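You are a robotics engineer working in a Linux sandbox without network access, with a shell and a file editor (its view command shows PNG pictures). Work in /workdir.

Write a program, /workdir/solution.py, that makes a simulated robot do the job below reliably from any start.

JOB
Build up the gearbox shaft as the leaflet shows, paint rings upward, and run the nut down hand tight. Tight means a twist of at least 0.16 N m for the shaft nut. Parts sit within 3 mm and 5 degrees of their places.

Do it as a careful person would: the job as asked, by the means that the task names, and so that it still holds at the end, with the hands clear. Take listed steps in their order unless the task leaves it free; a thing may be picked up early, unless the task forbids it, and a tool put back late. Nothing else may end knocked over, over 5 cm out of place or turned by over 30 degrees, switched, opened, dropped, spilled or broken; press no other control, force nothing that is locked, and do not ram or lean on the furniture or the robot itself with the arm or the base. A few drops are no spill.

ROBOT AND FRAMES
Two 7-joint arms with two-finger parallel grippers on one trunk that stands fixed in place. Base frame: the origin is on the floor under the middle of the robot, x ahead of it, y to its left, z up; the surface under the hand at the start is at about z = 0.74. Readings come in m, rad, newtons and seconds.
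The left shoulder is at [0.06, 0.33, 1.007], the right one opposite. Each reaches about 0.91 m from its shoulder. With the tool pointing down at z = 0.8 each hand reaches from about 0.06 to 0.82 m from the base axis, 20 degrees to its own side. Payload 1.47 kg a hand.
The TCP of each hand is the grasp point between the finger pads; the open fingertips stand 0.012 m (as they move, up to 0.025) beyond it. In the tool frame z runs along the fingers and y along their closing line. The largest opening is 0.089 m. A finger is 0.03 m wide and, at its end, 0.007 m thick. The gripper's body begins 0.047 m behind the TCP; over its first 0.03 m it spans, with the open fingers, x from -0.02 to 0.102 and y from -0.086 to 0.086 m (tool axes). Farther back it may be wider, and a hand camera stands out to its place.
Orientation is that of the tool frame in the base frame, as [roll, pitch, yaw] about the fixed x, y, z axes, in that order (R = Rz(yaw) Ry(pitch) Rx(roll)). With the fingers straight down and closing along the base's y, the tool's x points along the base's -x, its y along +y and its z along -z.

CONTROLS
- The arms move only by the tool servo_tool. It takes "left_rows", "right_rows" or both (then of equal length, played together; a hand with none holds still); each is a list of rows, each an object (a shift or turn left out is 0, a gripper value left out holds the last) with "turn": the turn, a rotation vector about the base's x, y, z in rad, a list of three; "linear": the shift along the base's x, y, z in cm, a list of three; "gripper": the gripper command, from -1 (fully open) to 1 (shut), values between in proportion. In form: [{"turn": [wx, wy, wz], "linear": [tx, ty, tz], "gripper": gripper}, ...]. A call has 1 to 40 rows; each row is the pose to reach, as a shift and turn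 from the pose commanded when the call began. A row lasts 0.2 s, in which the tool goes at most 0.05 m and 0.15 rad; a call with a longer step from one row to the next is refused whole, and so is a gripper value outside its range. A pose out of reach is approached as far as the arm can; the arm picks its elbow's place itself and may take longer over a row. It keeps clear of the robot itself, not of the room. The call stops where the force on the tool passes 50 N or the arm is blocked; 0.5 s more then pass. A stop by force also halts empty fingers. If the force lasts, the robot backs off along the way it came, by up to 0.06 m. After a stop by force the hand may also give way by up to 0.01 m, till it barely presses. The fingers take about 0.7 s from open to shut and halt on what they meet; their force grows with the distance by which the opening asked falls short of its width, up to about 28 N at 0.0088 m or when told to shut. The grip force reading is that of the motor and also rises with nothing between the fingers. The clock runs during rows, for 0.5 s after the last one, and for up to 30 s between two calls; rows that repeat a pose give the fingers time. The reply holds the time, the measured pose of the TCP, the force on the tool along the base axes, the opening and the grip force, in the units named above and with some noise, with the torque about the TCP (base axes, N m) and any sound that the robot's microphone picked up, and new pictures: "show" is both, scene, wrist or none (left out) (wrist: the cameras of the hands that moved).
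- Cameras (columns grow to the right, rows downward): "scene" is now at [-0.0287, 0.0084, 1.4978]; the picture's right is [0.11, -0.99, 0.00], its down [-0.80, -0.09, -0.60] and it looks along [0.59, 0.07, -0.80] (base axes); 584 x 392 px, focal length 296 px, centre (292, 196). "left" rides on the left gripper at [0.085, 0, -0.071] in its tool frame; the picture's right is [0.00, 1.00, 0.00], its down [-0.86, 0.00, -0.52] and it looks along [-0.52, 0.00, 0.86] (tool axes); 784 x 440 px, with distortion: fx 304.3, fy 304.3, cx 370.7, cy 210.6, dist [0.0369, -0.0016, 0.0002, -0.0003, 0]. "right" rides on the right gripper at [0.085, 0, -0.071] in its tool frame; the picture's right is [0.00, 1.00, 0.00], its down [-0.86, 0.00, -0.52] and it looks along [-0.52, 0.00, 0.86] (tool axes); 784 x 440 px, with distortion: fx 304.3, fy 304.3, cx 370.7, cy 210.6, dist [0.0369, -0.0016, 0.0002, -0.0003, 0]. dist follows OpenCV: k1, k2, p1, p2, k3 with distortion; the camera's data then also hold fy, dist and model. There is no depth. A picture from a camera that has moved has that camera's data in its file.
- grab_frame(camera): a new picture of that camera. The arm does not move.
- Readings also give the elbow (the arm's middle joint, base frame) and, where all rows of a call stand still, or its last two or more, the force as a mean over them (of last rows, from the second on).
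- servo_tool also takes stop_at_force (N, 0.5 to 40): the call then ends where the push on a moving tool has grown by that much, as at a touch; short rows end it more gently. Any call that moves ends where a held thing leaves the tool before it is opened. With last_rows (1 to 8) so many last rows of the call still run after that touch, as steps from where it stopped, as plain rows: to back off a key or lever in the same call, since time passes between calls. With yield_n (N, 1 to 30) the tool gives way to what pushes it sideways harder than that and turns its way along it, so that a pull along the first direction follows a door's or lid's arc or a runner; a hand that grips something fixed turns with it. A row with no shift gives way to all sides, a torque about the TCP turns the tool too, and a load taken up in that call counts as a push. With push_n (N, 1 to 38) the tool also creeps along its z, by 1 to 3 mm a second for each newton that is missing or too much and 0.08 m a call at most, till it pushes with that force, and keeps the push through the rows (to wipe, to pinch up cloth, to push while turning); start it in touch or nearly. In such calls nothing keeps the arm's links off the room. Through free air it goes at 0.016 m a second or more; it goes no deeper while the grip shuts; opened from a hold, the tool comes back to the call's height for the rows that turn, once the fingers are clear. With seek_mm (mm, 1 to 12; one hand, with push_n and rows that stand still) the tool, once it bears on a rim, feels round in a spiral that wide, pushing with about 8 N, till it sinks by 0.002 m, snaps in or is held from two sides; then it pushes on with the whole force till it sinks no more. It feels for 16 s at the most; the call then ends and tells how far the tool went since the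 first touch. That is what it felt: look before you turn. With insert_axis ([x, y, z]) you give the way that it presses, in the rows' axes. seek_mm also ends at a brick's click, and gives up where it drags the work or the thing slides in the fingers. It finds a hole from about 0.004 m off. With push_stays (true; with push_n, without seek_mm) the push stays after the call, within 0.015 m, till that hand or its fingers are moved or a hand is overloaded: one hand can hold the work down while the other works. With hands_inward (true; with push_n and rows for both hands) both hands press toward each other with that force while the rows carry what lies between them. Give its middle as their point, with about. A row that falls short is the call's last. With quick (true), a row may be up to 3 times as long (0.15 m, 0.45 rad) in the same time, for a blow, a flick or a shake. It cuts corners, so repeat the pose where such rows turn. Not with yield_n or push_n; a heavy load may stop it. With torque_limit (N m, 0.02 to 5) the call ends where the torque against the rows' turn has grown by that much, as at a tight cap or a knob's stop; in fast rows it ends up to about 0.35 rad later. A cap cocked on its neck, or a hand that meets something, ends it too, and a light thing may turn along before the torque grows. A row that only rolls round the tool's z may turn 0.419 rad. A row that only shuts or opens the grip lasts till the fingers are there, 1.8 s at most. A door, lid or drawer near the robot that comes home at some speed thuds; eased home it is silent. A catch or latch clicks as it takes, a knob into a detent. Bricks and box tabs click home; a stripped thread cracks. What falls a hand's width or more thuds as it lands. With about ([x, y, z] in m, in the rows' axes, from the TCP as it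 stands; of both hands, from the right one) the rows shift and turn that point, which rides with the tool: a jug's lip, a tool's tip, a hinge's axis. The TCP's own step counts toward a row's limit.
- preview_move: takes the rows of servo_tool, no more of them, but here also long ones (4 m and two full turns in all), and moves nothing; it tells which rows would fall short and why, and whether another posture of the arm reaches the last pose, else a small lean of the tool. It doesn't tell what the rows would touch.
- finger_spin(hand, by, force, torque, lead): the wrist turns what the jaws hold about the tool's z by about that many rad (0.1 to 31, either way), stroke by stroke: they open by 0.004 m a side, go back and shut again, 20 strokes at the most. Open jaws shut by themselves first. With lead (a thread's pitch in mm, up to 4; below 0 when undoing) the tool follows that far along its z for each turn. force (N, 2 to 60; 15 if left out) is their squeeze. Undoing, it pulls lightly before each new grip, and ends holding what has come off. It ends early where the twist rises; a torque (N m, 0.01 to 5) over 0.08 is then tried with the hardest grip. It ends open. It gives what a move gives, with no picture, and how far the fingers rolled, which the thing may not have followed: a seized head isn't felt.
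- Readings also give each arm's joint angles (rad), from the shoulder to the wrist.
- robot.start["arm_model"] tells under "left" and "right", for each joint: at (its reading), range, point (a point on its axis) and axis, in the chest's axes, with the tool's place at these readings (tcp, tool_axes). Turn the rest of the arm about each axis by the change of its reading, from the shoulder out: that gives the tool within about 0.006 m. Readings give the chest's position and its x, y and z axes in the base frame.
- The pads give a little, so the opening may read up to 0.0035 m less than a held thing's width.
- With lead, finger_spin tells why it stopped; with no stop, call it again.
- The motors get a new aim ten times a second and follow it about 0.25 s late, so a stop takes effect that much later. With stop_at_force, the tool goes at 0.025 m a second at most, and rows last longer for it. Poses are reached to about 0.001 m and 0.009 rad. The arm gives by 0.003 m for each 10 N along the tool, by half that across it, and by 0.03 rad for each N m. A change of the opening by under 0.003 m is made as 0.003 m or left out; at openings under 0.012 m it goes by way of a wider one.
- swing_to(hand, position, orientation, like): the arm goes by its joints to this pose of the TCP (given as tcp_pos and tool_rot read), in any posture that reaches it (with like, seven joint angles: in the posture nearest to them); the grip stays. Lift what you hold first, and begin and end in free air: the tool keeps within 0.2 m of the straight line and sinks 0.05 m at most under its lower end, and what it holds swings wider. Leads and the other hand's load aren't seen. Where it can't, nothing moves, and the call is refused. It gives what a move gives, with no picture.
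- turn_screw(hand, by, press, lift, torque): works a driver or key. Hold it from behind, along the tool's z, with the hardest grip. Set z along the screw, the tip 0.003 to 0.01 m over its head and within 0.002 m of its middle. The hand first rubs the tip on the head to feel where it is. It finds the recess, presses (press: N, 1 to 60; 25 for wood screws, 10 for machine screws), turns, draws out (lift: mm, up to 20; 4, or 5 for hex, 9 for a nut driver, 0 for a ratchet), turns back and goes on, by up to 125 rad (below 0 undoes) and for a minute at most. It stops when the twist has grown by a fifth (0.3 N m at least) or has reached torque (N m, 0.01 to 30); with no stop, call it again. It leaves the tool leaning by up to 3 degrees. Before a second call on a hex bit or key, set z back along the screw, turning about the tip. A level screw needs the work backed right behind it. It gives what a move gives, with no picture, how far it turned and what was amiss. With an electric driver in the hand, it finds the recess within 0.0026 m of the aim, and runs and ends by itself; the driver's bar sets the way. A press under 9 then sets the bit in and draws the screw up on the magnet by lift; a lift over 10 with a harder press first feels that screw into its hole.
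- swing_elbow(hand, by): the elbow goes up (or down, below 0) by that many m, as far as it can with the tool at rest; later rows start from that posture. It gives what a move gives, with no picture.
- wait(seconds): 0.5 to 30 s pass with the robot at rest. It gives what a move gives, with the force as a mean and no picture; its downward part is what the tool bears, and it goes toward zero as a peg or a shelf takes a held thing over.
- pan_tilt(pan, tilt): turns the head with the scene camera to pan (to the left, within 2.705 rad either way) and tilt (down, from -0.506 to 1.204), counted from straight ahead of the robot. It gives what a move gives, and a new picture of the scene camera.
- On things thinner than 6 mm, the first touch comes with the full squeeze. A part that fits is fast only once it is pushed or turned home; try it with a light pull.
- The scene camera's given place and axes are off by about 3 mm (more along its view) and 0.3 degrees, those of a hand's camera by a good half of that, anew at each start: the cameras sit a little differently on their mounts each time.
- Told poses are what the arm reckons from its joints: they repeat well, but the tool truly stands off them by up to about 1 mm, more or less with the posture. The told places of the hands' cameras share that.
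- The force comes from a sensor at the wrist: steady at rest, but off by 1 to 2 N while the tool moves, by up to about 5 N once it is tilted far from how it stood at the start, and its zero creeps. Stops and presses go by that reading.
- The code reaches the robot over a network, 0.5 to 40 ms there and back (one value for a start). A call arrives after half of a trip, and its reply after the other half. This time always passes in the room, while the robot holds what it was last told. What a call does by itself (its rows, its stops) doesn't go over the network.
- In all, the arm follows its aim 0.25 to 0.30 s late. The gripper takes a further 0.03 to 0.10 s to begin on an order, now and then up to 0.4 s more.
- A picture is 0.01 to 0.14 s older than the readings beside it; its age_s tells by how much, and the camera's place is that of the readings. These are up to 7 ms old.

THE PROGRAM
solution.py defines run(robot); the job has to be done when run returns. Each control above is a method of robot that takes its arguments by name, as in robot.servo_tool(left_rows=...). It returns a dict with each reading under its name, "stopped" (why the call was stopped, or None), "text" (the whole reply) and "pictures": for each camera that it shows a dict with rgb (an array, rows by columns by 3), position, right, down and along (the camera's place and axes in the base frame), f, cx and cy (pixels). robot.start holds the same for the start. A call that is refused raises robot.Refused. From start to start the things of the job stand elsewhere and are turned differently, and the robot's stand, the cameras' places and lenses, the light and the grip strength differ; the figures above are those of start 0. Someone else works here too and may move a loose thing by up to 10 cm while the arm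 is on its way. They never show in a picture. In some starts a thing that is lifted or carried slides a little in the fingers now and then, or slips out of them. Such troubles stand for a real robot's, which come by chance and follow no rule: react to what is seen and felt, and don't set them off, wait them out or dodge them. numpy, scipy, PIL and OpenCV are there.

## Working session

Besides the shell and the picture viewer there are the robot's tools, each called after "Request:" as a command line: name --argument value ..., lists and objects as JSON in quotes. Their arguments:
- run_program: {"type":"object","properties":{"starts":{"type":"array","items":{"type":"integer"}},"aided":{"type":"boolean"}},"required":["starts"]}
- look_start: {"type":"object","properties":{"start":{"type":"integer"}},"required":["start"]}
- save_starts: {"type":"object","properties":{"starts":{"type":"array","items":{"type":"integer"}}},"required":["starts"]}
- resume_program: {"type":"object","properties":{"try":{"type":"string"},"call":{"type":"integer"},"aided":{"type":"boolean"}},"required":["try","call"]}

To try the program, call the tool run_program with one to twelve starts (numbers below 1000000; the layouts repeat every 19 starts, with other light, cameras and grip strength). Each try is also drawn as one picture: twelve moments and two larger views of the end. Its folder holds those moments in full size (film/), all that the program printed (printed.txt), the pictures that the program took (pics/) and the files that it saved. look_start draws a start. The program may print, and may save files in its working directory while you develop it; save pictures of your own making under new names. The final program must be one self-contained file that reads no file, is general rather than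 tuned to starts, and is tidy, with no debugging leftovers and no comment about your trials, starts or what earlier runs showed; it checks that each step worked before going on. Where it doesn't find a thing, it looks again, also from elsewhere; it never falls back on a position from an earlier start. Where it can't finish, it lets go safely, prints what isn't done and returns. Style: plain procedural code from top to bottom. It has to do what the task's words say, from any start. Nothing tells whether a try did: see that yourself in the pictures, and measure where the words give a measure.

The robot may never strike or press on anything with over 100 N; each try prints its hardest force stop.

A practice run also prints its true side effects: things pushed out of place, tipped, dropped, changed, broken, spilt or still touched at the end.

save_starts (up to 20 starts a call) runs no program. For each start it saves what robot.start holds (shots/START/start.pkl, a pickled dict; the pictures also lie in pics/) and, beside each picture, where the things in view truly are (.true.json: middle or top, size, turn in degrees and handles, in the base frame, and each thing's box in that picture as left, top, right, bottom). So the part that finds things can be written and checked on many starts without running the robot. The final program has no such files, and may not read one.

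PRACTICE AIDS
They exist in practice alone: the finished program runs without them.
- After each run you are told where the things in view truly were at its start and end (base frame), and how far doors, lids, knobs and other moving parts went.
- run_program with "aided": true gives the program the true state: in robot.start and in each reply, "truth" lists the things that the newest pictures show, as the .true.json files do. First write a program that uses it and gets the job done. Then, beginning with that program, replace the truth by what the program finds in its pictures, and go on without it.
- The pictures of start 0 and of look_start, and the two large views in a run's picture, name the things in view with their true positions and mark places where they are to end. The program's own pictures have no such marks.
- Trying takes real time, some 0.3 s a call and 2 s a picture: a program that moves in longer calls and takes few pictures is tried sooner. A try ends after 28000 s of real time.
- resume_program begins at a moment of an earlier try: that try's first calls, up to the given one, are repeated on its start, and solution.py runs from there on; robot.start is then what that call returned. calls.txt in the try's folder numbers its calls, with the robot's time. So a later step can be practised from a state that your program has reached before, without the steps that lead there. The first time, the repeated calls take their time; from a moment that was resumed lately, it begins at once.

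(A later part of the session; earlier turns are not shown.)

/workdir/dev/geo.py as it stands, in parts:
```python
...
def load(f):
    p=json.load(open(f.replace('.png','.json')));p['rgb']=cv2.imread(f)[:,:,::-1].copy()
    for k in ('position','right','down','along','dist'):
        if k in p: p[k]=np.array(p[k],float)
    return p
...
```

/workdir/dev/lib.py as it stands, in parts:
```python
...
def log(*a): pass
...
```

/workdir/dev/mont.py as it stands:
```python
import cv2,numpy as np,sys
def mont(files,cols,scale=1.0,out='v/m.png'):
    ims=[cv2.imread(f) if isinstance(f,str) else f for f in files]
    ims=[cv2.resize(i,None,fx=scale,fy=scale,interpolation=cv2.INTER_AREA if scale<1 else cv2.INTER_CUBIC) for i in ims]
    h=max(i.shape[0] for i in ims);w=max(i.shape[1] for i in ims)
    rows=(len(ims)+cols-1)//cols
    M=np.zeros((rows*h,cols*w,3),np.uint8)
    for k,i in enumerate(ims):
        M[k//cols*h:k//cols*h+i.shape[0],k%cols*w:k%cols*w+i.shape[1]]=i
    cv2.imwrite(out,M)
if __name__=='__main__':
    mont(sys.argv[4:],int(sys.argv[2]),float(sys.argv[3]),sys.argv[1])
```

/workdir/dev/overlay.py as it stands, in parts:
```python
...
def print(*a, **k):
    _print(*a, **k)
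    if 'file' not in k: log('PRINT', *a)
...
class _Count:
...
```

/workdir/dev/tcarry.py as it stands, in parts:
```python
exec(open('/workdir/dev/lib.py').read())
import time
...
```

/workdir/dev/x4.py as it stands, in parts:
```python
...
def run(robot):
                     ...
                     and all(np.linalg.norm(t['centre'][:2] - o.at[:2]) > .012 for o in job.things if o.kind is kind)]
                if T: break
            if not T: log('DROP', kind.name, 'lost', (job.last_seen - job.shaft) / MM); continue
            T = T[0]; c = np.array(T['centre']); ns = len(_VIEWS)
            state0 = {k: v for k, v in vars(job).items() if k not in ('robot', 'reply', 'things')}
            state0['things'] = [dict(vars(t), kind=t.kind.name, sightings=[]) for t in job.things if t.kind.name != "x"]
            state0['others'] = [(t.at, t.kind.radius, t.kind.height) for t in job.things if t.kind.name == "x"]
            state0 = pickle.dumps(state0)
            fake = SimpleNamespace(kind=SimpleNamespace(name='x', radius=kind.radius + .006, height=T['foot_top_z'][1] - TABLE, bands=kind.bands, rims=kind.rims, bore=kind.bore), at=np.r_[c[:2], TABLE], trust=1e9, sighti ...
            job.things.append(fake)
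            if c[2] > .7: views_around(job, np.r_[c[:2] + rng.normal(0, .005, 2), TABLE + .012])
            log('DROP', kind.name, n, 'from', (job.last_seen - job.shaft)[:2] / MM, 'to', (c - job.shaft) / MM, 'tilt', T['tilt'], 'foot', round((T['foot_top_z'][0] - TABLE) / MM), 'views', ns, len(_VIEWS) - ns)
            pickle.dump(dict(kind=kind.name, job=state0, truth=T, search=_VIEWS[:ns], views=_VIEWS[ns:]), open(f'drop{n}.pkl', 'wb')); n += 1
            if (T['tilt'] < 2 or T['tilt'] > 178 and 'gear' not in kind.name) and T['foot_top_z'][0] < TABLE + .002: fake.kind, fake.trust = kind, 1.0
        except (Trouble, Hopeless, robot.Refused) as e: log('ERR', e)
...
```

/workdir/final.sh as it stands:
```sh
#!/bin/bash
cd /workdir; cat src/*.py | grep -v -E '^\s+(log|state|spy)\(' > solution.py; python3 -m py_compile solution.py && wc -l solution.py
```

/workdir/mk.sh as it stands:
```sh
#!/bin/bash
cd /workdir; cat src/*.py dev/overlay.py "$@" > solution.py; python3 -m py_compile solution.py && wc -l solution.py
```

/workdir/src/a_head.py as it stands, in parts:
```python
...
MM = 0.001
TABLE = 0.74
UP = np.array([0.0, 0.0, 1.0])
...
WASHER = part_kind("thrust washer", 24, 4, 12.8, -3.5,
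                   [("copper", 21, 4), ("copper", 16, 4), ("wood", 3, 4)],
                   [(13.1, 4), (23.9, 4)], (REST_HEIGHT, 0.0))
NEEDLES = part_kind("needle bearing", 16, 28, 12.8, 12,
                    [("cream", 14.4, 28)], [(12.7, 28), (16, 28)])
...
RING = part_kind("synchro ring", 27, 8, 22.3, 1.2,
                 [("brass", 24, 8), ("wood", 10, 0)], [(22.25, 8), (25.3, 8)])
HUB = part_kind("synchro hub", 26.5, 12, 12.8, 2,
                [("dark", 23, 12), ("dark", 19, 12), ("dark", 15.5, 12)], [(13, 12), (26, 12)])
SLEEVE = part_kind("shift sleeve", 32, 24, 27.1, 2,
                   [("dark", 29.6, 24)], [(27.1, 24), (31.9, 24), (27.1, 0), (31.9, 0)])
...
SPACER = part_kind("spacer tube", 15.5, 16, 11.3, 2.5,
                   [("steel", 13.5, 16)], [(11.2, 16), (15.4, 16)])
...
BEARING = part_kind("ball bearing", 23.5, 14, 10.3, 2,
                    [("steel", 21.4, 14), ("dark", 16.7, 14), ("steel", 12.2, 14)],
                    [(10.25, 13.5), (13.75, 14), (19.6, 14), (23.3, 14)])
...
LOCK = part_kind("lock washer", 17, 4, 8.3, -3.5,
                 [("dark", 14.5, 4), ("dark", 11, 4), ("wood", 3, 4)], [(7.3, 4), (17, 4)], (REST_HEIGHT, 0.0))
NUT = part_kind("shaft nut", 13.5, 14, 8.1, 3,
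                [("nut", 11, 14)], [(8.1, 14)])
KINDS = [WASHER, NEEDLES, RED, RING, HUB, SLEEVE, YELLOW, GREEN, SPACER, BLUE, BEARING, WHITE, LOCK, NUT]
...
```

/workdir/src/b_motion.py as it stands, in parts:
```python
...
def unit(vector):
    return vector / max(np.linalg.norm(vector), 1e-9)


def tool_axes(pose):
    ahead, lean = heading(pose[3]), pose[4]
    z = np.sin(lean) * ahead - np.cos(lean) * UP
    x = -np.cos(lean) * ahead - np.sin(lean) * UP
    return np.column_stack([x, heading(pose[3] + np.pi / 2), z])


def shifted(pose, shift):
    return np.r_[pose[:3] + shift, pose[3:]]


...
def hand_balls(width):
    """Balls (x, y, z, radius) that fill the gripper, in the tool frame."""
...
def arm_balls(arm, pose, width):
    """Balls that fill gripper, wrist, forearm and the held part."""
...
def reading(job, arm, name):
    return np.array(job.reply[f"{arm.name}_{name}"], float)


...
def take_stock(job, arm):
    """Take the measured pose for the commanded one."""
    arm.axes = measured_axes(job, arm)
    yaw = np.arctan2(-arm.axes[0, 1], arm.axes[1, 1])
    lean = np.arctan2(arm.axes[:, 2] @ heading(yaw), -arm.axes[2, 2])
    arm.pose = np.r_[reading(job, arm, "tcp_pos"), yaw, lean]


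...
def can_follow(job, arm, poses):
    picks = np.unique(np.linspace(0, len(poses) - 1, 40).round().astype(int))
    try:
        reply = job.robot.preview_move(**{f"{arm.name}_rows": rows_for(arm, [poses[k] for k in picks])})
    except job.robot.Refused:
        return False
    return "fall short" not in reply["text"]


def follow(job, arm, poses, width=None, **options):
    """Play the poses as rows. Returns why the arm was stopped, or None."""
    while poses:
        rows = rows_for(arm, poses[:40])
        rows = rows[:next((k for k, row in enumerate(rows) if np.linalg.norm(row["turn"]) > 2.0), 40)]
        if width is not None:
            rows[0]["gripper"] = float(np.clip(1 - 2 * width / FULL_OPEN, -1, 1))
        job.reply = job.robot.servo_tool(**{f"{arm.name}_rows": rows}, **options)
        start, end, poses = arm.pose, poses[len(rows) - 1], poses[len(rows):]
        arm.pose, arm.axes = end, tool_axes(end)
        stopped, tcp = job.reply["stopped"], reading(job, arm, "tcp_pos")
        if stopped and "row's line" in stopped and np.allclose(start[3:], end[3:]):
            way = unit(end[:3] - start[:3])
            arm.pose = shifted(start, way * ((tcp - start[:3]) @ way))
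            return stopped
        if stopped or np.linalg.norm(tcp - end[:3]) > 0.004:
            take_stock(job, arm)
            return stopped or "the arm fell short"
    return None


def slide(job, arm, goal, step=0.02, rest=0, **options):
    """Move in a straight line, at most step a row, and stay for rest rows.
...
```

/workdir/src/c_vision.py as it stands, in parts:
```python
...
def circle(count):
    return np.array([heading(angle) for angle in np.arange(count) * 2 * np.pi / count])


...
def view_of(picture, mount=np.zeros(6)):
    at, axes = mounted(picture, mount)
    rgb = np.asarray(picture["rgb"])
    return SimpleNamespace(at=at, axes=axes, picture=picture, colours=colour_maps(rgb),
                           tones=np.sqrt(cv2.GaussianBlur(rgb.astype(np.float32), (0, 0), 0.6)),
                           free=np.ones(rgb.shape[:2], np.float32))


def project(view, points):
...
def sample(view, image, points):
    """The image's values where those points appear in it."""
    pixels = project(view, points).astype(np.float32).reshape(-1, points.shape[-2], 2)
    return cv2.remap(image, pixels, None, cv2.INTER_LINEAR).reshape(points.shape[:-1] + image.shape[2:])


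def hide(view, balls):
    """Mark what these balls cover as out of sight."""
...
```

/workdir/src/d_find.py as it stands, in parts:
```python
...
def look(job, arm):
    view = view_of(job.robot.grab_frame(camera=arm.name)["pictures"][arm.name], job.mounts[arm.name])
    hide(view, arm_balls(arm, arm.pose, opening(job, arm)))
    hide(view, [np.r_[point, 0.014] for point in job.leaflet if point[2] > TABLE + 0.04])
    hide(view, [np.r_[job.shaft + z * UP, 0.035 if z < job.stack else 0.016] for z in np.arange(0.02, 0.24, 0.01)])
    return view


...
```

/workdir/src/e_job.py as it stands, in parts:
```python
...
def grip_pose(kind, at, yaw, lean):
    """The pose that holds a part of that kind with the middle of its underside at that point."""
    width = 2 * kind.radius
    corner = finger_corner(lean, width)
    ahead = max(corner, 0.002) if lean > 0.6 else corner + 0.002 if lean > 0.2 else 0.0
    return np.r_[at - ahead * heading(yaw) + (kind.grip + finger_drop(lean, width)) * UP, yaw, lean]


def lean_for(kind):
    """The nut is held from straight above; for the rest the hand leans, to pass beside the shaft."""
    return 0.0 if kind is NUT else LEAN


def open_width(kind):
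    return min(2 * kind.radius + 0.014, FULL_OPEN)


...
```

```bash
cd /workdir && grep -B6 -m1 "in the way at the red" runs/026_start1/log.txt | cut -c1-200; grep -B4 -m1 "in the way at the red" runs/026_start7/log.txt | cut -c1-200; grep -h -B3 -E "row 1 steps|fingers missed" runs/026*/log.txt | cut -c1-200; ls runs/026_start9/pics | tail -3; grep -h DROP runs/026*/log.txt | grep -c "tilt 0 foot 0"; ls runs/026*/drop*.pkl | wc -l; du -sh runs; df -h . | tail -1
```

```text
   gripped t 162.8 e [-0.37  0.21 -0.78] F [-0.5, -0.3, 0.1] w 0.0315 j3 0.326  
DROP needle bearing 1 from [ 56.16 -83.38] to [ 165.99 -379.91   14.  ] tilt 0 foot 0 views 1 3
  unwind right [-1.46 -0.48  0.53  2.04  0.24  1.52 -0.91]
  unwound [-0.93 -0.4   0.14  2.05  0.06  1.49 -0.72]
hover left [ 0.52 -0.06  0.76  0.75  0.75] [-0.95  0.15] 0.56
TOUCH 4.001236350015591
ERR something is in the way at the red gear
  unwind right [-1.68 -0.56  0.67  2.04  0.34  1.55 -1.  ]
  unwound [-0.95 -0.4   0.15  2.05  0.07  1.49 -0.72]
hover left [ 0.54 -0.36  0.76  0.71  0.75] [-1.1 -0.3] 0.39
TOUCH 4.901236350015603
ERR something is in the way at the red gear
DROP green gear lost [  0.19 115.47   0.  ]
hover right [ 0.39 -0.28  0.77  0.63  0.75] [-0.15 -0.15] 1.38
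   gripped t 935.5 e [ 0.29 -0.9   0.48] F [0.0, -0.7, 0.5] w 0.0 j3 0.457  
ERR the fingers missed the spacer tube
--
  unwound [-0.48 -0.4  -0.21  2.05 -0.08  1.49  0.64]
hover left [ 0.24 -0.04  0.77  1.26  0.75] [ 0.  -0.8] 1.41
   gripped t 263.7 e [-0.13 -0.32  0.64] F [-0.6, 0.0, 0.5] w 0.0523 j3 0.939  
ERR row 1 steps farther than a row can; nothing moved
--
DROP thrust washer 0 from [-90.41  -0.59] to [-89.62   4.86   2.  ] tilt 0 foot 0 views 1 3
hover right [0.56 0.15 0.78 0.54 0.75] [0. 0.] 1.69
   gripped t 202.0 e [-0.42 -0.09  0.72] F [-0.7, 0.1, -0.2] w 0.0308 j3 -0.768  
ERR row 1 steps farther than a row can; nothing moved
--
  unwound [-0.94 -0.4   0.14  2.05  0.07  1.49 -0.72]
hover right [ 0.52 -0.05  0.77  0.74  0.75] [ 1.1 -0.5] 0.59
   gripped t 711.0 e [ 0.28 -0.08  0.45] F [-0.4, 0.4, -0.4] w 0.0 j3 0.127  
ERR the fingers missed the yellow gear
985_right.png
989_right.json
989_right.png
40
70
2.6G	runs
/dev/vda        252G  4.2G   78G   6% /
```

View /workdir/runs/026_start9/film.png

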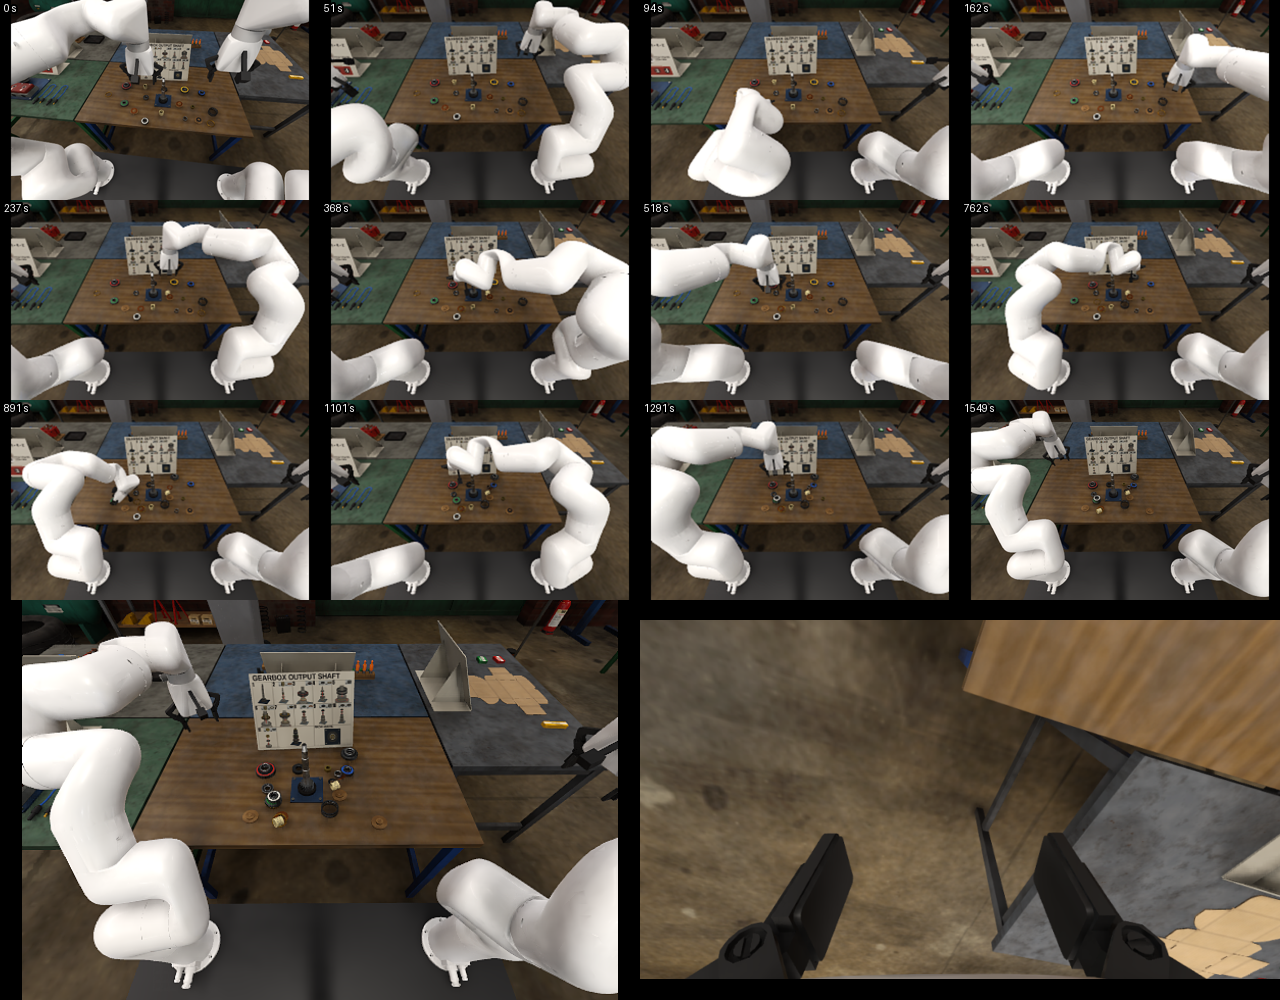

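```bash
cd /workdir && grep -B1 -A1 TOUCH runs/0{16,20,24,26}*/log.txt | grep -v '^--' | sed 's/runs.//; s/.log.txt//' | cut -c1-130 | head -60; echo; grep -h -A3 "STEP red" runs/0{16,20,24}*/log.txt | grep gripped | cut -c1-110; python3 - <<'E'
exec(open('dev/lib.py').read())
for k in KINDS:
    p=grip_pose(k,np.zeros(3),0,lean_for(k));b=hand_balls(open_width(k));z=(p[:3]+b[:,:3]@tool_axes(p).T)[:,2]-b[:,3]
    print(k.name,round(p[2]/MM,1),'cam',round(z[-6]/MM,1),'min',round(z.min()/MM,1))
E
```

```text
026_start0-hover left [ 0.74 -0.69  0.77  0.69  0.75] [-0.3 -0.5] 0.89
026_start0:TOUCH 9.080577821993785
026_start0-ERR something is in the way at the shift sleeve
026_start0-hover right [ 0.58 -0.88  0.76  1.75  0.75] [0.5 0.3] 1.18
026_start0:TOUCH 18.669690344452537
026_start0-ERR something is in the way at the thrust washer
026_start1-hover left [ 0.52 -0.06  0.76  0.75  0.75] [-0.95  0.15] 0.56
026_start1:TOUCH 4.001236350015591
026_start1-ERR something is in the way at the red gear
026_start1-hover left [ 0.49 -0.61  0.76  1.13  0.75] [-0.95 -0.3 ] 1.08
026_start1:TOUCH 1.0696903444524786
026_start1-   gripped t 644.5 e [-0.74 -0.55  1.1 ] F [0.2, 0.2, 2.6] w 0.0464 j3 0.621  
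026_start1-hover left [0.66 0.03 0.77 0.84 0.75] [-0.95 -0.5 ] 1.95
026_start1:TOUCH 6.570973755783749
026_start1-ERR something is in the way at the ball bearing
026_start4-hover left [ 0.64 -0.44  0.76  0.79  0.  ] [0.3 0. ] 0.91
026_start4:TOUCH 18.80875073630184
026_start4-ERR something is in the way at the synchro hub
026_start7-hover right [ 0.47 -0.58  0.76  1.98  0.75] [0.15 0.8 ] 0.89
026_start7:TOUCH 5.769690344452516
026_start7-ERR something is in the way at the thrust washer
026_start7-hover left [ 0.54 -0.36  0.76  0.71  0.75] [-1.1 -0.3] 0.39
026_start7:TOUCH 4.901236350015603
026_start7-ERR something is in the way at the red gear
026_start9-hover left [ 0.7  -0.4   0.77  5.12  0.75] [0.3 1.3] 1.05
026_start9:TOUCH -0.1801513679083877
026_start9-   gripped t 430.5 e [ 0.35 -0.05  0.1 ] F [-0.9, 0.2, -0.5] w 0.0532 j3 0.831  

   gripped t 213.3 e [0.72 0.45 0.4 ] F [0.0, -0.3, 0.7] w 0.0813  
   gripped t 226.2 e [ 0.04 -0.06  0.1 ] F [0.4, 0.6, 0.3] w 0.081  
   gripped t 225.6 e [-0.06  0.03 -0.3 ] F [0.4, -0.1, -0.1] w 0.0803  
   gripped t 208.7 e [-0.59 -0.48  0.2 ] F [-0.9, -0.1, 0.2] w 0.0821  
   gripped t 215.5 e [-0.11 -0.01 -0.2 ] F [-1.4, 2.2, 1.2] w 0.0816  
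   gripped t 255.9 e [-0.15  0.11  0.4 ] F [1.7, 0.3, -0.7] w 0.0801  
   gripped t 234.1 e [-0.43  0.23  0.3 ] F [1.5, 2.3, 0.0] w 0.0824  
   gripped t 252.4 e [-0.63 -0.31  0.1 ] F [0.2, -0.4, -0.2] w 0.0828 j3 0.115  
   gripped t 305.3 e [-0.27 -1.08 -0.2 ] F [-0.4, 1.9, 0.1] w 0.0808 j3 -0.335  
   gripped t 226.2 e [ 0.01 -0.23  1.1 ] F [-0.8, -0.8, 0.9] w 0.0828 j3 0.03  
   gripped t 306.0 e [-0.31 -0.03 -0.5 ] F [-0.3, 0.0, -0.1] w 0.0808 j3 -0.438  
   gripped t 235.6 e [ 0.24 -0.39  1.1 ] F [0.4, 0.8, -1.3] w 0.0816 j3 -0.374  
   gripped t 211.9 e [-0.79 -0.13 -0.2 ] F [2.0, 2.1, 0.1] w 0.0824 j3 -0.539  
thrust washer 24.1 cam 0.8 min -0.2
needle bearing 40.8 cam 17.5 min 14.5
red gear 24.5 cam 1.2 min 1.2
synchro ring 28.2 cam 4.9 min 4.9
synchro hub 29.1 cam 5.8 min 5.6
shift sleeve 27.5 cam 4.2 min 4.2
yellow gear 31.8 cam 8.5 min 8.5
green gear 27.5 cam 4.2 min 4.2
spacer tube 31.3 cam 8.0 min 4.9
blue gear 28.4 cam 5.1 min 5.1
ball bearing 29.7 cam 6.4 min 5.3
white gear 29.1 cam 5.8 min 5.6
lock washer 25.2 cam 1.9 min -0.9
shaft nut 27.9 cam 88.9 min 4.0
```

```bash
cd /workdir && awk '$2>185 && $2<235' runs/026_start1/calls.txt | tr '\n' ';' | sed 's/ s / /g; s/servo_tool/S/g; s/preview_move/P/g; s/grab_frame/G/g'; echo; grep -n -E "gripped|DROP|TOUCH" runs/026_start1/log.txt | head -7 | cut -c1-120
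```

```text
118 185.3 S;119 188.8 S;120 195.4 S;121 195.4 G;122 195.5 P;123 204.2 S;124 208.9 S;125 208.9 G;126 209.1 P;127 213.4 S;128 214.7 swing_to;129 214.8 P;130 218.6 S;131 222.1 S;132 227.2 S;133 227.3 G;134 228.0 P;135 230.3 S;136 230.4 G;137 232.4 S;
10:   gripped t 102.5 e [-0.57 -0.69  0.37] F [-0.2, 0.3, -0.1] w 0.0475 j3 -0.038  
11:DROP thrust washer 0 from [-115.93   -1.02] to [-115.01   -0.91    2.  ] tilt 0 foot 0 views 1 3
15:   gripped t 162.8 e [-0.37  0.21 -0.78] F [-0.5, -0.3, 0.1] w 0.0315 j3 0.326  
16:DROP needle bearing 1 from [ 56.16 -83.38] to [ 165.99 -379.91   14.  ] tilt 0 foot 0 views 1 3
20:TOUCH 4.001236350015591
25:   gripped t 260.0 e [-0.45 -0.16  0.14] F [-0.2, -0.7, 0.4] w 0.0536 j3 0.328  
26:DROP synchro ring 2 from [-42.38 -80.93] to [ -72.01 -129.91    7.  ] tilt 6 foot 0 views 1 3
```

```bash
cd /workdir && cat > dev/x2.py <<'E'
def run(robot):
    d = pickle.loads(pickle.load(open('/workdir/runs/026_start1/drop1.pkl', 'rb'))['job'])
    job = SimpleNamespace(**d, robot=_Count(robot), reply=robot.start)
    job.things = [SimpleNamespace(**dict(t, kind=[k for k in KINDS if k.name == t['kind']][0])) for t in job.things]
    for arm in job.arms: take_stock(job, arm)
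    arm = job.arms[0]
    goal = shifted(arm.pose, -0.035*UP)
    for h in (12, 8, 6, 5, 4, 3, 2, 1, 0):
        s = slide(job, arm, shifted(goal, h*MM*UP), 0.003, rest=2, stop_at_force=8)
        print(h, (reading(job, arm, 'tcp_pos') - goal[:3])/MM, reading(job, arm, 'wrist_force'), reading(job, arm, 'torque'), bool(s))
        if reading(job, arm, 'wrist_force')[2] > 8: break
    print(goal, job.rests)
    robot.grab_frame(camera='left')
    robot.pan_tilt(pan=0.45, tilt=0.9)
E
./mk.sh dev/x2.py
```

```text
1284 solution.py
```

Request:
resume_program --try "026_start1" --call 137 --aided true

```text
start 1: the program ran to its end; ended at 246 s after 11 calls; force stops 0; side effects: gb first is still touched; picture: runs/027_start1/film.png
truly, at the start (base frame, m): thrust washer middle [0.544, 0.202, 0.754], turned -76.0 degrees; needle bearing middle [0.746, -0.11, 0.754], turned 91.0 degrees; red-ringed gear middle [0.578, 0.303, 0.754], turned -12.0 degrees; brass synchro ring middle [0.494, -0.321, 0.744], turned -88.0 degrees; synchro hub middle [0.44, 0.371, 0.746], turned 141.0 degrees; shift sleeve middle [0.613, -0.197, 0.752], turned -70.0 degrees; brass synchro ring middle [0.688, 0.23, 0.744], turned -137.0 degrees; needle bearing middle [0.533, 0.414, 0.754], turned -18.0 degrees; yellow-ringed gear middle [0.602, -0.313, 0.754], turned -80.0 degrees; thrust washer middle [0.473, -0.11, 0.754], turned -58.0 degrees; green-ringed gear middle [0.725, 0.053, 0.749], turned 105.0 degrees; spacer tube middle [0.447, -0.394, 0.748], turned -65.0 degrees; blue-ringed gear middle [0.609, -0.098, 0.749], turned -39.0 degrees; ball bearing middle [0.724, 0.354, 0.747], turned 95.0 degrees; white-ringed gear middle [0.6, 0.449, 0.749],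 turned -92.0 degrees; dark lock washer middle [0.409, -0.205, 0.754], turned -77.0 degrees
truly, at the end (base frame, m): thrust washer middle [0.471, 0.05, 0.742], turned -107.0 degrees; needle bearing middle [0.752, -0.329, 0.754], turned 109.0 degrees; red-ringed gear middle [0.638, 0.296, 0.754], turned -12.0 degrees; brass synchro ring middle [0.494, -0.321, 0.744], turned -88.0 degrees; synchro hub middle [0.44, 0.371, 0.746], turned 141.0 degrees; shift sleeve middle [0.613, -0.197, 0.752], turned -70.0 degrees; brass synchro ring middle [0.688, 0.23, 0.744], turned -137.0 degrees; needle bearing middle [0.533, 0.414, 0.754], turned -18.0 degrees; yellow-ringed gear middle [0.602, -0.313, 0.754], turned -80.0 degrees; thrust washer middle [0.473, -0.11, 0.754], turned -58.0 degrees; green-ringed gear middle [0.725, 0.053, 0.749], turned 105.0 degrees; spacer tube middle [0.447, -0.394, 0.748], turned -65.0 degrees; blue-ringed gear middle [0.609, -0.098, 0.749], turned -39.0 degrees; white-ringed gear middle [0.6, 0.449, 0.749], turned -92.0 degrees; dark lock washer middle [0.409, -0.205, 0.754], turned -77.0 degrees; washer rest middle [0.544, 0.202, 0.748], turned -76.0 degrees
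12 [-0.1  0.1 12.2] [-0.1  0.3  0. ] [-0.04 -0.01 -0.02] False
8 [-0.3  0.1  7.8] [0.  0.3 0.1] [-0.04  0.01 -0.01] False
6 [-0.3 -0.1  5.6] [-0.1  0.1  0.2] [-0.03  0.01 -0.01] False
5 [-0.3  0.1  5.7] [-0.2  0.2  0. ] [-0.03 -0.01 -0.02] False
4 [-0.2  0.   4.9] [-0.1  0.2  0.1] [-0.04  0.01 -0.02] False
3 [-0.1 -0.3  4.2] [-0.2 -0.5  0.9] [-0.08 -0.02 -0.04] False
2 [-0.1 -0.2  3.9] [-1.4 -1.3  4. ] [-0.19 -0.12 -0.14] False
1 [ 0.1 -0.5  3.7] [-1.1 -0.6  4.1] [-0.19 -0.13 -0.1 ] False
0 [ 0.4 -0.6  3.2] [-0.9 -1.4  6. ] [-0.26 -0.18 -0.1 ] False
[0.58 0.3  0.76 0.7  0.75] [array([0.54, 0.2 , 0.75])]
```

```bash
cd /workdir && ./final.sh
```

```text
1198 solution.py
```

Request:
run_program --starts '[30,33,37]'

```text
start 30: the program ran to its end; ended at 1615 s after 733 calls; force stops 0; side effects: none; picture: runs/028_start30/film.png
truly, at the start (base frame, m): thrust washer middle [0.394, 0.169, 0.754], turned -88.0 degrees; needle bearing middle [0.685, -0.061, 0.754], turned -133.0 degrees; red-ringed gear middle [0.4, 0.412, 0.754], turned 52.0 degrees; brass synchro ring middle [0.343, -0.24, 0.744], turned 90.0 degrees; synchro hub middle [0.672, 0.053, 0.746], turned -95.0 degrees; shift sleeve middle [0.698, -0.399, 0.752], turned 155.0 degrees; brass synchro ring middle [0.556, 0.452, 0.744], turned 99.0 degrees; needle bearing middle [0.577, 0.356, 0.754], turned 159.0 degrees; yellow-ringed gear middle [0.471, -0.378, 0.754], turned -77.0 degrees; thrust washer middle [0.44, -0.17, 0.754], turned -109.0 degrees; green-ringed gear middle [0.567, 0.244, 0.749], turned -5.0 degrees; spacer tube middle [0.371, -0.408, 0.748], turned -159.0 degrees; blue-ringed gear middle [0.553, -0.201, 0.749], turned 168.0 degrees; ball bearing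 middle [0.468, 0.276, 0.747], turned 39.0 degrees; white-ringed gear middle [0.421, -0.053, 0.749], turned -180.0 degrees; dark lock washer middle [0.467, -0.255, 0.754], turned -78.0 degrees
truly, at the end (base frame, m): red-ringed gear middle [0.535, 0.0, 0.804], turned -4.0 degrees; shift sleeve middle [0.535, 0.0, 0.822], turned -155.0 degrees; yellow-ringed gear middle [0.535, 0.0, 0.844], turned -18.0 degrees; green-ringed gear middle [0.535, 0.0, 0.871], turned -45.0 degrees; blue-ringed gear middle [0.535, 0.0, 0.906], turned -135.0 degrees; white-ringed gear middle [0.535, 0.0, 0.939], turned -173.0 degrees; shaft nut middle [0.535, 0.0, 0.961], turned 115.0 degrees
the fingers missed the needle bearing
the needle bearing is not where it was
the needle bearing slipped out of the fingers
the needle bearing is not where it was
the shift sleeve slipped out of the fingers
stopped in row 1 (right hand): the held thing left the tool; the commanded pose is now the measured one
the needle bearing may have moved
the needle bearing is not where it was
the needle bearing is not where it was
the needle bearing may have moved
the fingers missed the needle bearing
the fingers missed the needle bearing
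the needle bearing slipped out of the fingers
the shaft is built up and its nut is tight

start 33: the program ran to its end; ended at 1247 s after 552 calls; force stops 0; side effects: none; picture: runs/028_start33/film.png
truly, at the start (base frame, m): thrust washer middle [0.369, -0.019, 0.754], turned -83.0 degrees; needle bearing middle [0.349, -0.37, 0.754], turned 113.0 degrees; red-ringed gear middle [0.54, 0.118, 0.754], turned 4.0 degrees; brass synchro ring middle [0.449, -0.482, 0.744], turned -78.0 degrees; synchro hub middle [0.401, -0.107, 0.746], turned 24.0 degrees; shift sleeve middle [0.655, -0.42, 0.752], turned 168.0 degrees; brass synchro ring middle [0.424, 0.09, 0.744], turned 171.0 degrees; needle bearing middle [0.327, -0.102, 0.754], turned 77.0 degrees; yellow-ringed gear middle [0.517, -0.283, 0.754], turned 10.0 degrees; thrust washer middle [0.371, -0.214, 0.754], turned -89.0 degrees; green-ringed gear middle [0.683, 0.13, 0.749], turned 67.0 degrees; spacer tube middle [0.381, -0.445, 0.748], turned -27.0 degrees; blue-ringed gear middle [0.668, -0.061, 0.749], turned 163.0 degrees; ball bearing middle [0.73, 0.234, 0.747], turned 70.0 degrees; white-ringed gear middle [0.349, 0.23, 0.749], turned -164.0 degrees; dark lock washer middle [0.504, -0.383, 0.754], turned -113.0 degrees
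truly, at the end (base frame, m): red-ringed gear middle [0.535, -0.1, 0.804], turned -22.0 degrees; shift sleeve middle [0.535, -0.1, 0.822], turned -145.0 degrees; yellow-ringed gear middle [0.535, -0.1, 0.844], turned 57.0 degrees; green-ringed gear middle [0.535, -0.1, 0.871], turned 33.0 degrees; blue-ringed gear middle [0.535, -0.099, 0.906], turned -130.0 degrees; ball bearing middle [0.536, -0.1, 0.923], turned 27.0 degrees; white-ringed gear middle [0.535, -0.1, 0.939], turned 163.0 degrees; shaft nut middle [0.535, -0.1, 0.961], turned -4.0 degrees; washer rest middle [0.504, -0.384, 0.748], turned -113.0 degrees
something is in the way at the red gear
the red gear is not where it was
the shaft nut may have moved
the shaft is built up and its nut is tight

start 37: the program ran to its end; ended at 1413 s after 631 calls; force stops 0; side effects: none; picture: runs/028_start37/film.png
truly, at the start (base frame, m): thrust washer middle [0.477, 0.18, 0.754], turned -113.0 degrees; needle bearing middle [0.731, -0.105, 0.754], turned -175.0 degrees; red-ringed gear middle [0.702, 0.348, 0.754], turned 97.0 degrees; brass synchro ring middle [0.601, -0.449, 0.744], turned -139.0 degrees; synchro hub middle [0.736, 0.087, 0.746], turned 16.0 degrees; shift sleeve middle [0.699, -0.21, 0.752], turned -174.0 degrees; brass synchro ring middle [0.456, 0.392, 0.744], turned 22.0 degrees; needle bearing middle [0.432, -0.063, 0.754], turned -176.0 degrees; yellow-ringed gear middle [0.722, -0.331, 0.754], turned 160.0 degrees; thrust washer middle [0.492, -0.137, 0.754], turned -81.0 degrees; green-ringed gear middle [0.72, 0.201, 0.749], turned 153.0 degrees; spacer tube middle [0.529, -0.262, 0.748], turned -26.0 degrees; blue-ringed gear middle [0.423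, 0.064, 0.749], turned 119.0 degrees; ball bearing middle [0.38, 0.237, 0.747], turned 89.0 degrees; white-ringed gear middle [0.519, 0.306, 0.749], turned -20.0 degrees; dark lock washer middle [0.447, -0.238, 0.754], turned -124.0 degrees
truly, at the end (base frame, m): red-ringed gear middle [0.584, 0.0, 0.804], turned 126.0 degrees; brass synchro ring middle [0.585, 0.001, 0.834], turned -43.0 degrees; shift sleeve middle [0.586, 0.001, 0.822], turned -140.0 degrees; yellow-ringed gear middle [0.585, 0.0, 0.844], turned -161.0 degrees; green-ringed gear middle [0.585, 0.001, 0.871], turned 167.0 degrees; blue-ringed gear middle [0.585, 0.0, 0.906], turned 116.0 degrees; ball bearing middle [0.585, 0.0, 0.923], turned 66.0 degrees; white-ringed gear middle [0.585, 0.0, 0.939], turned -64.0 degrees; shaft nut middle [0.585, 0.0, 0.961], turned 118.0 degrees
the red gear slipped out of the fingers
the red gear slipped out of the fingers
the red gear slipped out of the fingers
the synchro ring slipped out of the fingers
the green gear slipped out of the fingers
the lock washer is not where it was
the shaft nut may have moved
the shaft is built up and its nut is tight
```

```bash
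cd /workdir && cat >> dev/lib.py <<'E'
KN={k.name:k for k in KINDS}
def loaddrop(f,search=True):
    d=pickle.load(open(f,'rb'));job=SimpleNamespace(**pickle.loads(d['job']))
    job.things=[SimpleNamespace(**dict(t,kind=KN[t['kind']])) for t in job.things]
    def mk(v):
        view=view_of(dict(v['picture'],rgb=cv2.imdecode(v['picture']['rgb'],1)),job.mounts[v['arm'].name])
        hide(view, arm_balls(v['arm'], v['arm'].pose, v['width']))
        hide(view, [np.r_[point, 0.014] for point in job.leaflet if point[2] > TABLE + 0.04])
        hide(view, [np.r_[job.shaft + z * UP, 0.035 if z < job.stack else 0.016] for z in np.arange(0.02, 0.24, 0.01)])
        view.arm=v['arm'];return view
    return job,KN[d['kind']],d['truth'],[mk(v) for v in d['search']] if search else [],[mk(v) for v in d['views']]
def cut(view,c,size=.065,px=150,im=None,pts=()):
    p=project(view,np.array(c));s=px/2/(size*view.picture['f']/np.linalg.norm(view.at-c))
    M=np.array([[s,0,px/2-s*p[0]],[0,s,px/2-s*p[1]]])
    o=cv2.warpAffine(view.picture['rgb'][:,:,::-1].copy() if im is None else im,M,(px,px),flags=cv2.INTER_CUBIC)
    for P,col in zip(pts,[(0,255,0),(0,0,255),(255,255,0)]):
        for q in (project(view,P)-p)*s+px/2: cv2.circle(o,tuple(q.round().astype(int).tolist()),0,col,-1)
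    return o
def dropfiles(odd=True):
    F=sorted(glob.glob('/workdir/runs/*/drop*.pkl'));R=[]
    for f in F:
        d=pickle.load(open(f,'rb'));T=d['truth']
        if d['views'] and (odd is None or odd==(T['tilt']>1 or T['foot_top_z'][0]>.742)): R.append(f)
    return R
E
cat > dev/t.py <<'E'
exec(open('/workdir/dev/lib.py').read())
I=[]
for k,f in enumerate(dropfiles()):
    job,kind,T,S,V=loaddrop(f)
    ims=[cut(v,T['centre'],px=130) for v in S[-1:]+V]
    cv2.putText(ims[0],f"{k} {T['tilt']}",(2,12),0,.45,(255,255,255));I+=ims
mont(I,12)
E
python3 dev/t.py
```

```text
(no output)
```

View /workdir/v/m.png

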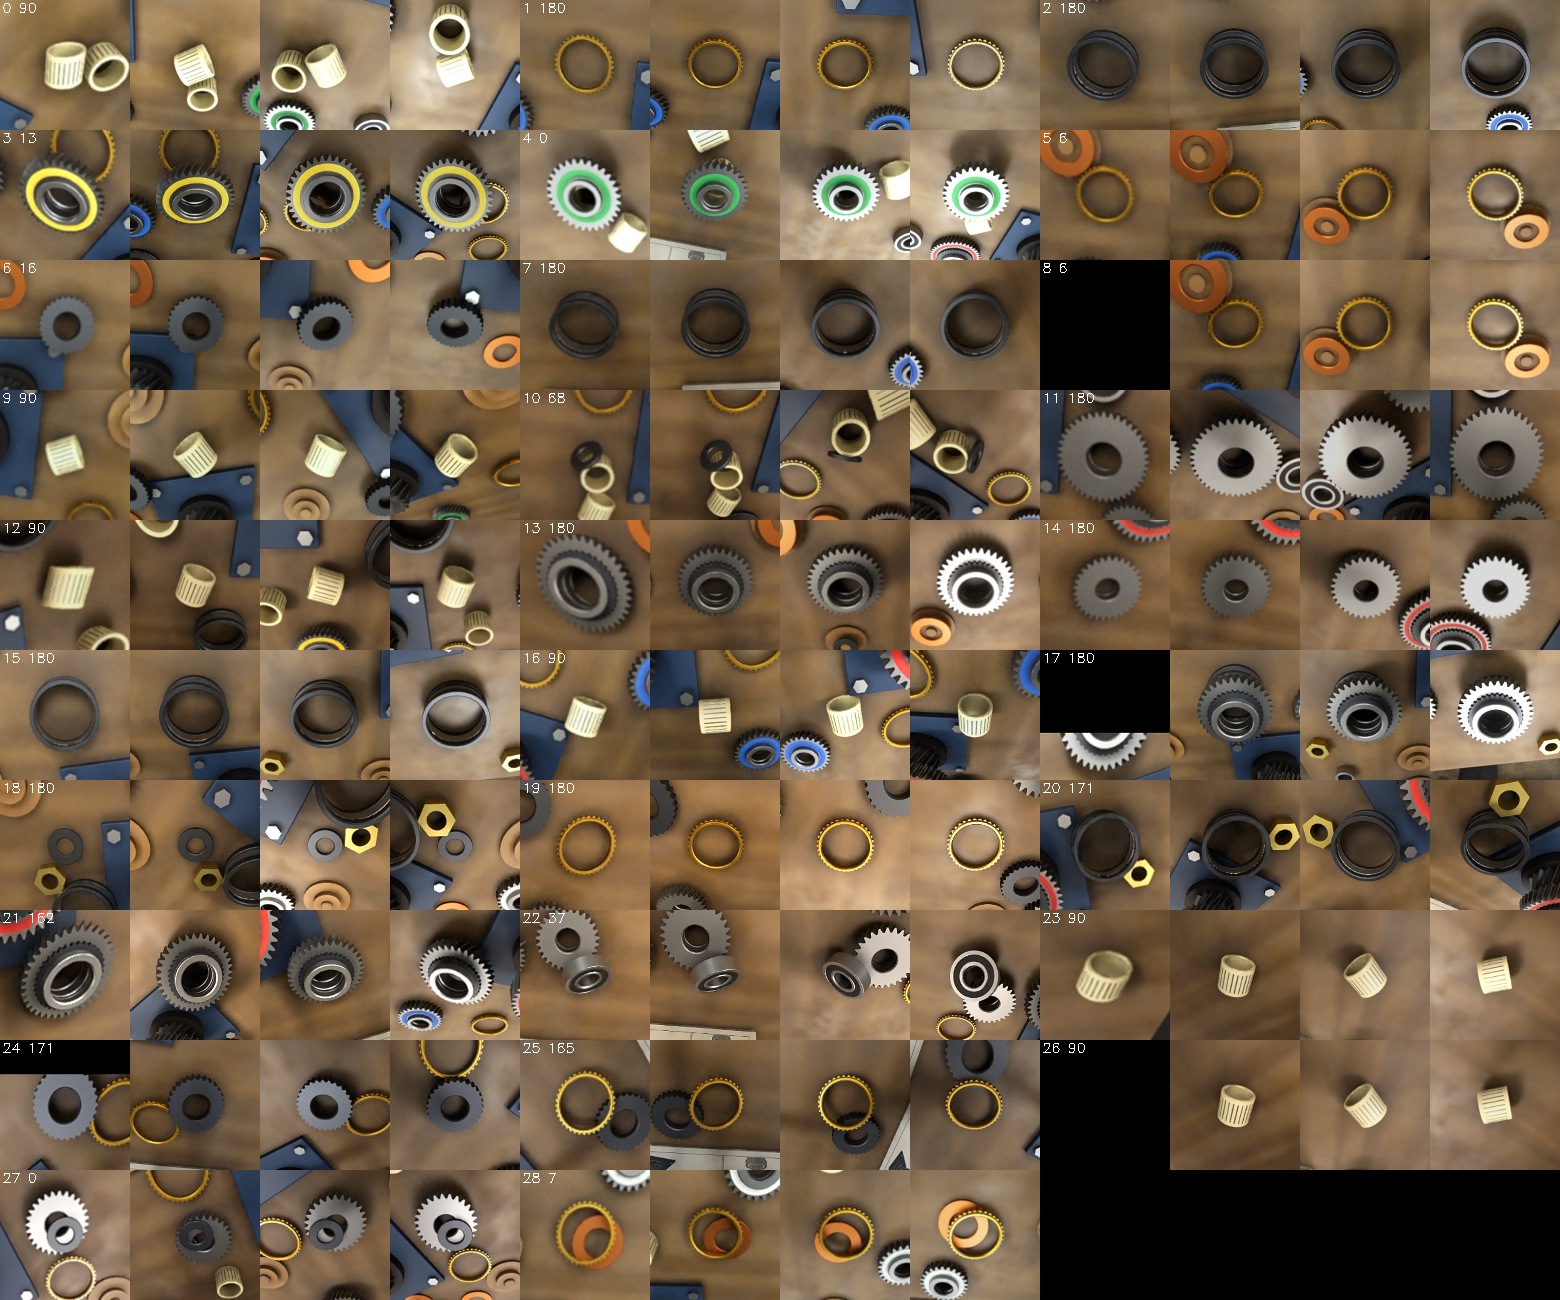

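```bash
cd /workdir && python3 - <<'E'
exec(open('dev/lib.py').read())
F=sorted(glob.glob('runs/028_start30/pics/*.png'));I=[]
for f in F:
    j=json.load(open(f[:-4]+'.json'));t=j.get('time_s',j.get('clock',0))
    if f==F[0]: print(j.keys())
    n=int(f.split('/')[-1].split('_')[0])
    if 125<n<600:
        im=cv2.resize(cv2.imread(f)[:300,170:570],None,fx=.42,fy=.42,interpolation=cv2.INTER_AREA);cv2.putText(im,f.split('/')[-1][:5]+f' {t:.0f}',(2,12),0,.45,(255,255,255));I.append(im)
print(len(I));mont(I,10)
E
```

```text
dict_keys(['position', 'right', 'down', 'along', 'f', 'cx', 'cy', 'fy', 'dist', 'model', 'age_s'])
56
```

View /workdir/v/m.png

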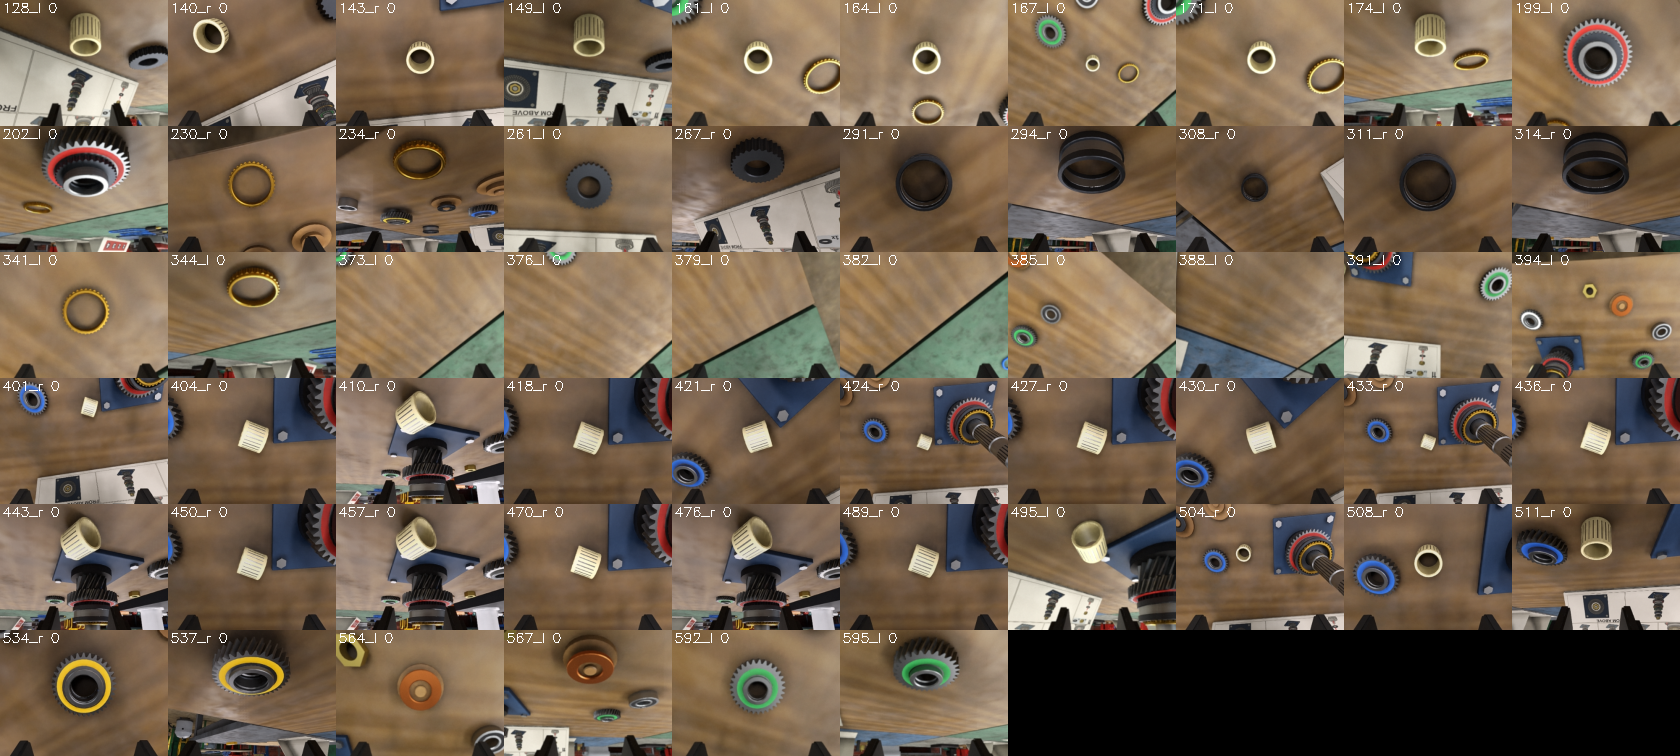

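```bash
cd /workdir && cat > dev/t.py <<'E'
exec(open('/workdir/dev/lib.py').read())
from collections import defaultdict
D=defaultdict(list)
def meas(v):
    red, green, blue = np.log(cv2.GaussianBlur(v.picture['rgb'].astype(np.float32), (0, 0), 0.6) + 8).transpose(2, 0, 1)
    return np.dstack((red - green - 0.6 * (green - blue), green - blue, green))
for f in dropfiles(None):
    job,kind,T,S,V=loaddrop(f,False);c=np.array(T['centre'])
    for v in V:
        M=meas(v)
        if T['tilt'] in(0,180):
            if kind in (NEEDLES,WASHER,RING,NUT,HUB,SLEEVE,SPACER,LOCK,BEARING) if False else 'gear' not in kind.name:
                D[kind.name+' top']+=list(sample(v,M,c+kind.height/2*UP+(kind.bore+kind.radius-MM)/2*circle(24)))
                if kind.height>.01:
                    n=circle(36)[circle(36)@unit((v.at-c)*[1,1,0])>.8]
                    D[kind.name+' wall']+=list(sample(v,M,c+kind.radius*n));D[kind.name+' in']+=list(sample(v,M,c-kind.bore*n))
        elif kind is NEEDLES: D['needle side']+=list(sample(v,M,c+.009*circle(24)))
        D['table']+=list(sample(v,M,np.r_[c[:2],TABLE]+(kind.radius+.025)*circle(12)))
        p=job.shaft+.012*UP+.052*circle(8)[::2];D['plate']+=list(sample(v,M,p)[sample(v,v.free,p)>.9])
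for k in sorted(D): print(k.ljust(20),len(D[k]),*np.percentile(D[k],[3,15,50,85,97],axis=0).T)
E
python3 dev/t.py
```

```text
ball bearing in      22 [-0.02  0.01  0.04  0.07  0.09] [0.22 0.24 0.28 0.41 0.45] [3.1  3.21 3.68 3.77 3.84]
ball bearing top     72 [0.   0.02 0.03 0.05 0.06] [0.05 0.06 0.08 0.09 0.1 ] [3.67 3.78 4.04 4.49 4.56]
ball bearing wall    22 [-0.01  0.02  0.05  0.06  0.08] [0.25 0.27 0.32 0.4  0.55] [3.52 3.75 3.87 3.96 3.99]
lock washer top      144 [-0.    0.01  0.02  0.03  0.03] [-0.04 -0.04 -0.01  0.01  0.05] [3.92 4.01 4.66 4.97 5.07]
needle bearing in    42 [-0.21 -0.18 -0.17 -0.14 -0.13] [0.46 0.48 0.52 0.6  0.66] [4.11 4.3  4.61 4.73 4.81]
needle bearing top   144 [-0.14 -0.12 -0.11 -0.09 -0.09] [0.18 0.22 0.26 0.29 0.32] [5.3  5.33 5.44 5.53 5.57]
needle bearing wall  42 [-0.14 -0.13 -0.11 -0.09 -0.07] [0.35 0.36 0.39 0.44 0.46] [4.39 4.59 4.88 5.07 5.19]
needle side          432 [-0.15 -0.12 -0.08 -0.05 -0.01] [0.02 0.12 0.23 0.33 0.43] [4.57 5.02 5.4  5.55 5.57]
plate                308 [-0.14 -0.12 -0.06  0.    0.04] [-0.33 -0.31 -0.24 -0.13  0.07] [3.7  3.9  4.27 4.54 4.73]
shift sleeve in      109 [-0.01  0.    0.02  0.06  0.07] [0.15 0.2  0.25 0.32 0.37] [3.23 3.61 3.85 4.04 4.11]
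shift sleeve top     360 [-0.04 -0.02  0.    0.02  0.03] [-0.05 -0.04 -0.02  0.01  0.03] [3.8  3.9  4.27 4.74 5.12]
shift sleeve wall    109 [-0.04 -0.01  0.02  0.04  0.06] [-0.05 -0.03  0.02  0.09  0.11] [2.98 3.2  3.73 4.18 4.39]
spacer tube in       46 [0.03 0.05 0.07 0.11 0.13] [0.15 0.16 0.21 0.32 0.35] [2.87 3.22 3.5  3.65 3.79]
spacer tube top      144 [-0.01 -0.    0.01  0.02  0.03] [0.01 0.01 0.03 0.08 0.09] [4.48 4.6  4.93 5.45 5.52]
spacer tube wall     46 [0.02 0.03 0.06 0.13 0.31] [0.02 0.23 0.32 0.38 0.42] [3.41 3.61 3.86 3.97 4.31]
synchro hub in       87 [-0.03  0.01  0.06  0.1   0.14] [0.01 0.06 0.17 0.3  0.35] [2.43 2.59 2.8  3.08 3.39]
synchro hub top      288 [-0.02 -0.    0.01  0.03  0.04] [-0.07 -0.06  0.01  0.03  0.04] [3.7  3.87 4.41 4.86 4.95]
synchro hub wall     87 [-0.02  0.02  0.06  0.1   0.14] [0.02 0.1  0.26 0.37 0.43] [2.59 2.72 3.04 3.43 3.85]
synchro ring top     936 [-0.44 -0.38 -0.33 -0.16 -0.04] [0.17 0.42 0.97 1.12 1.25] [4.49 4.63 5.01 5.38 5.48]
table                2484 [-0.08 -0.01  0.03  0.06  0.08] [-0.21  0.18  0.3   0.41  0.56] [3.8  4.33 4.68 4.93 5.21]
thrust washer top    504 [-0.16 -0.08  0.05  0.16  0.19] [0.2  0.41 0.72 0.8  0.85] [4.07 4.26 5.03 5.41 5.57]
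```

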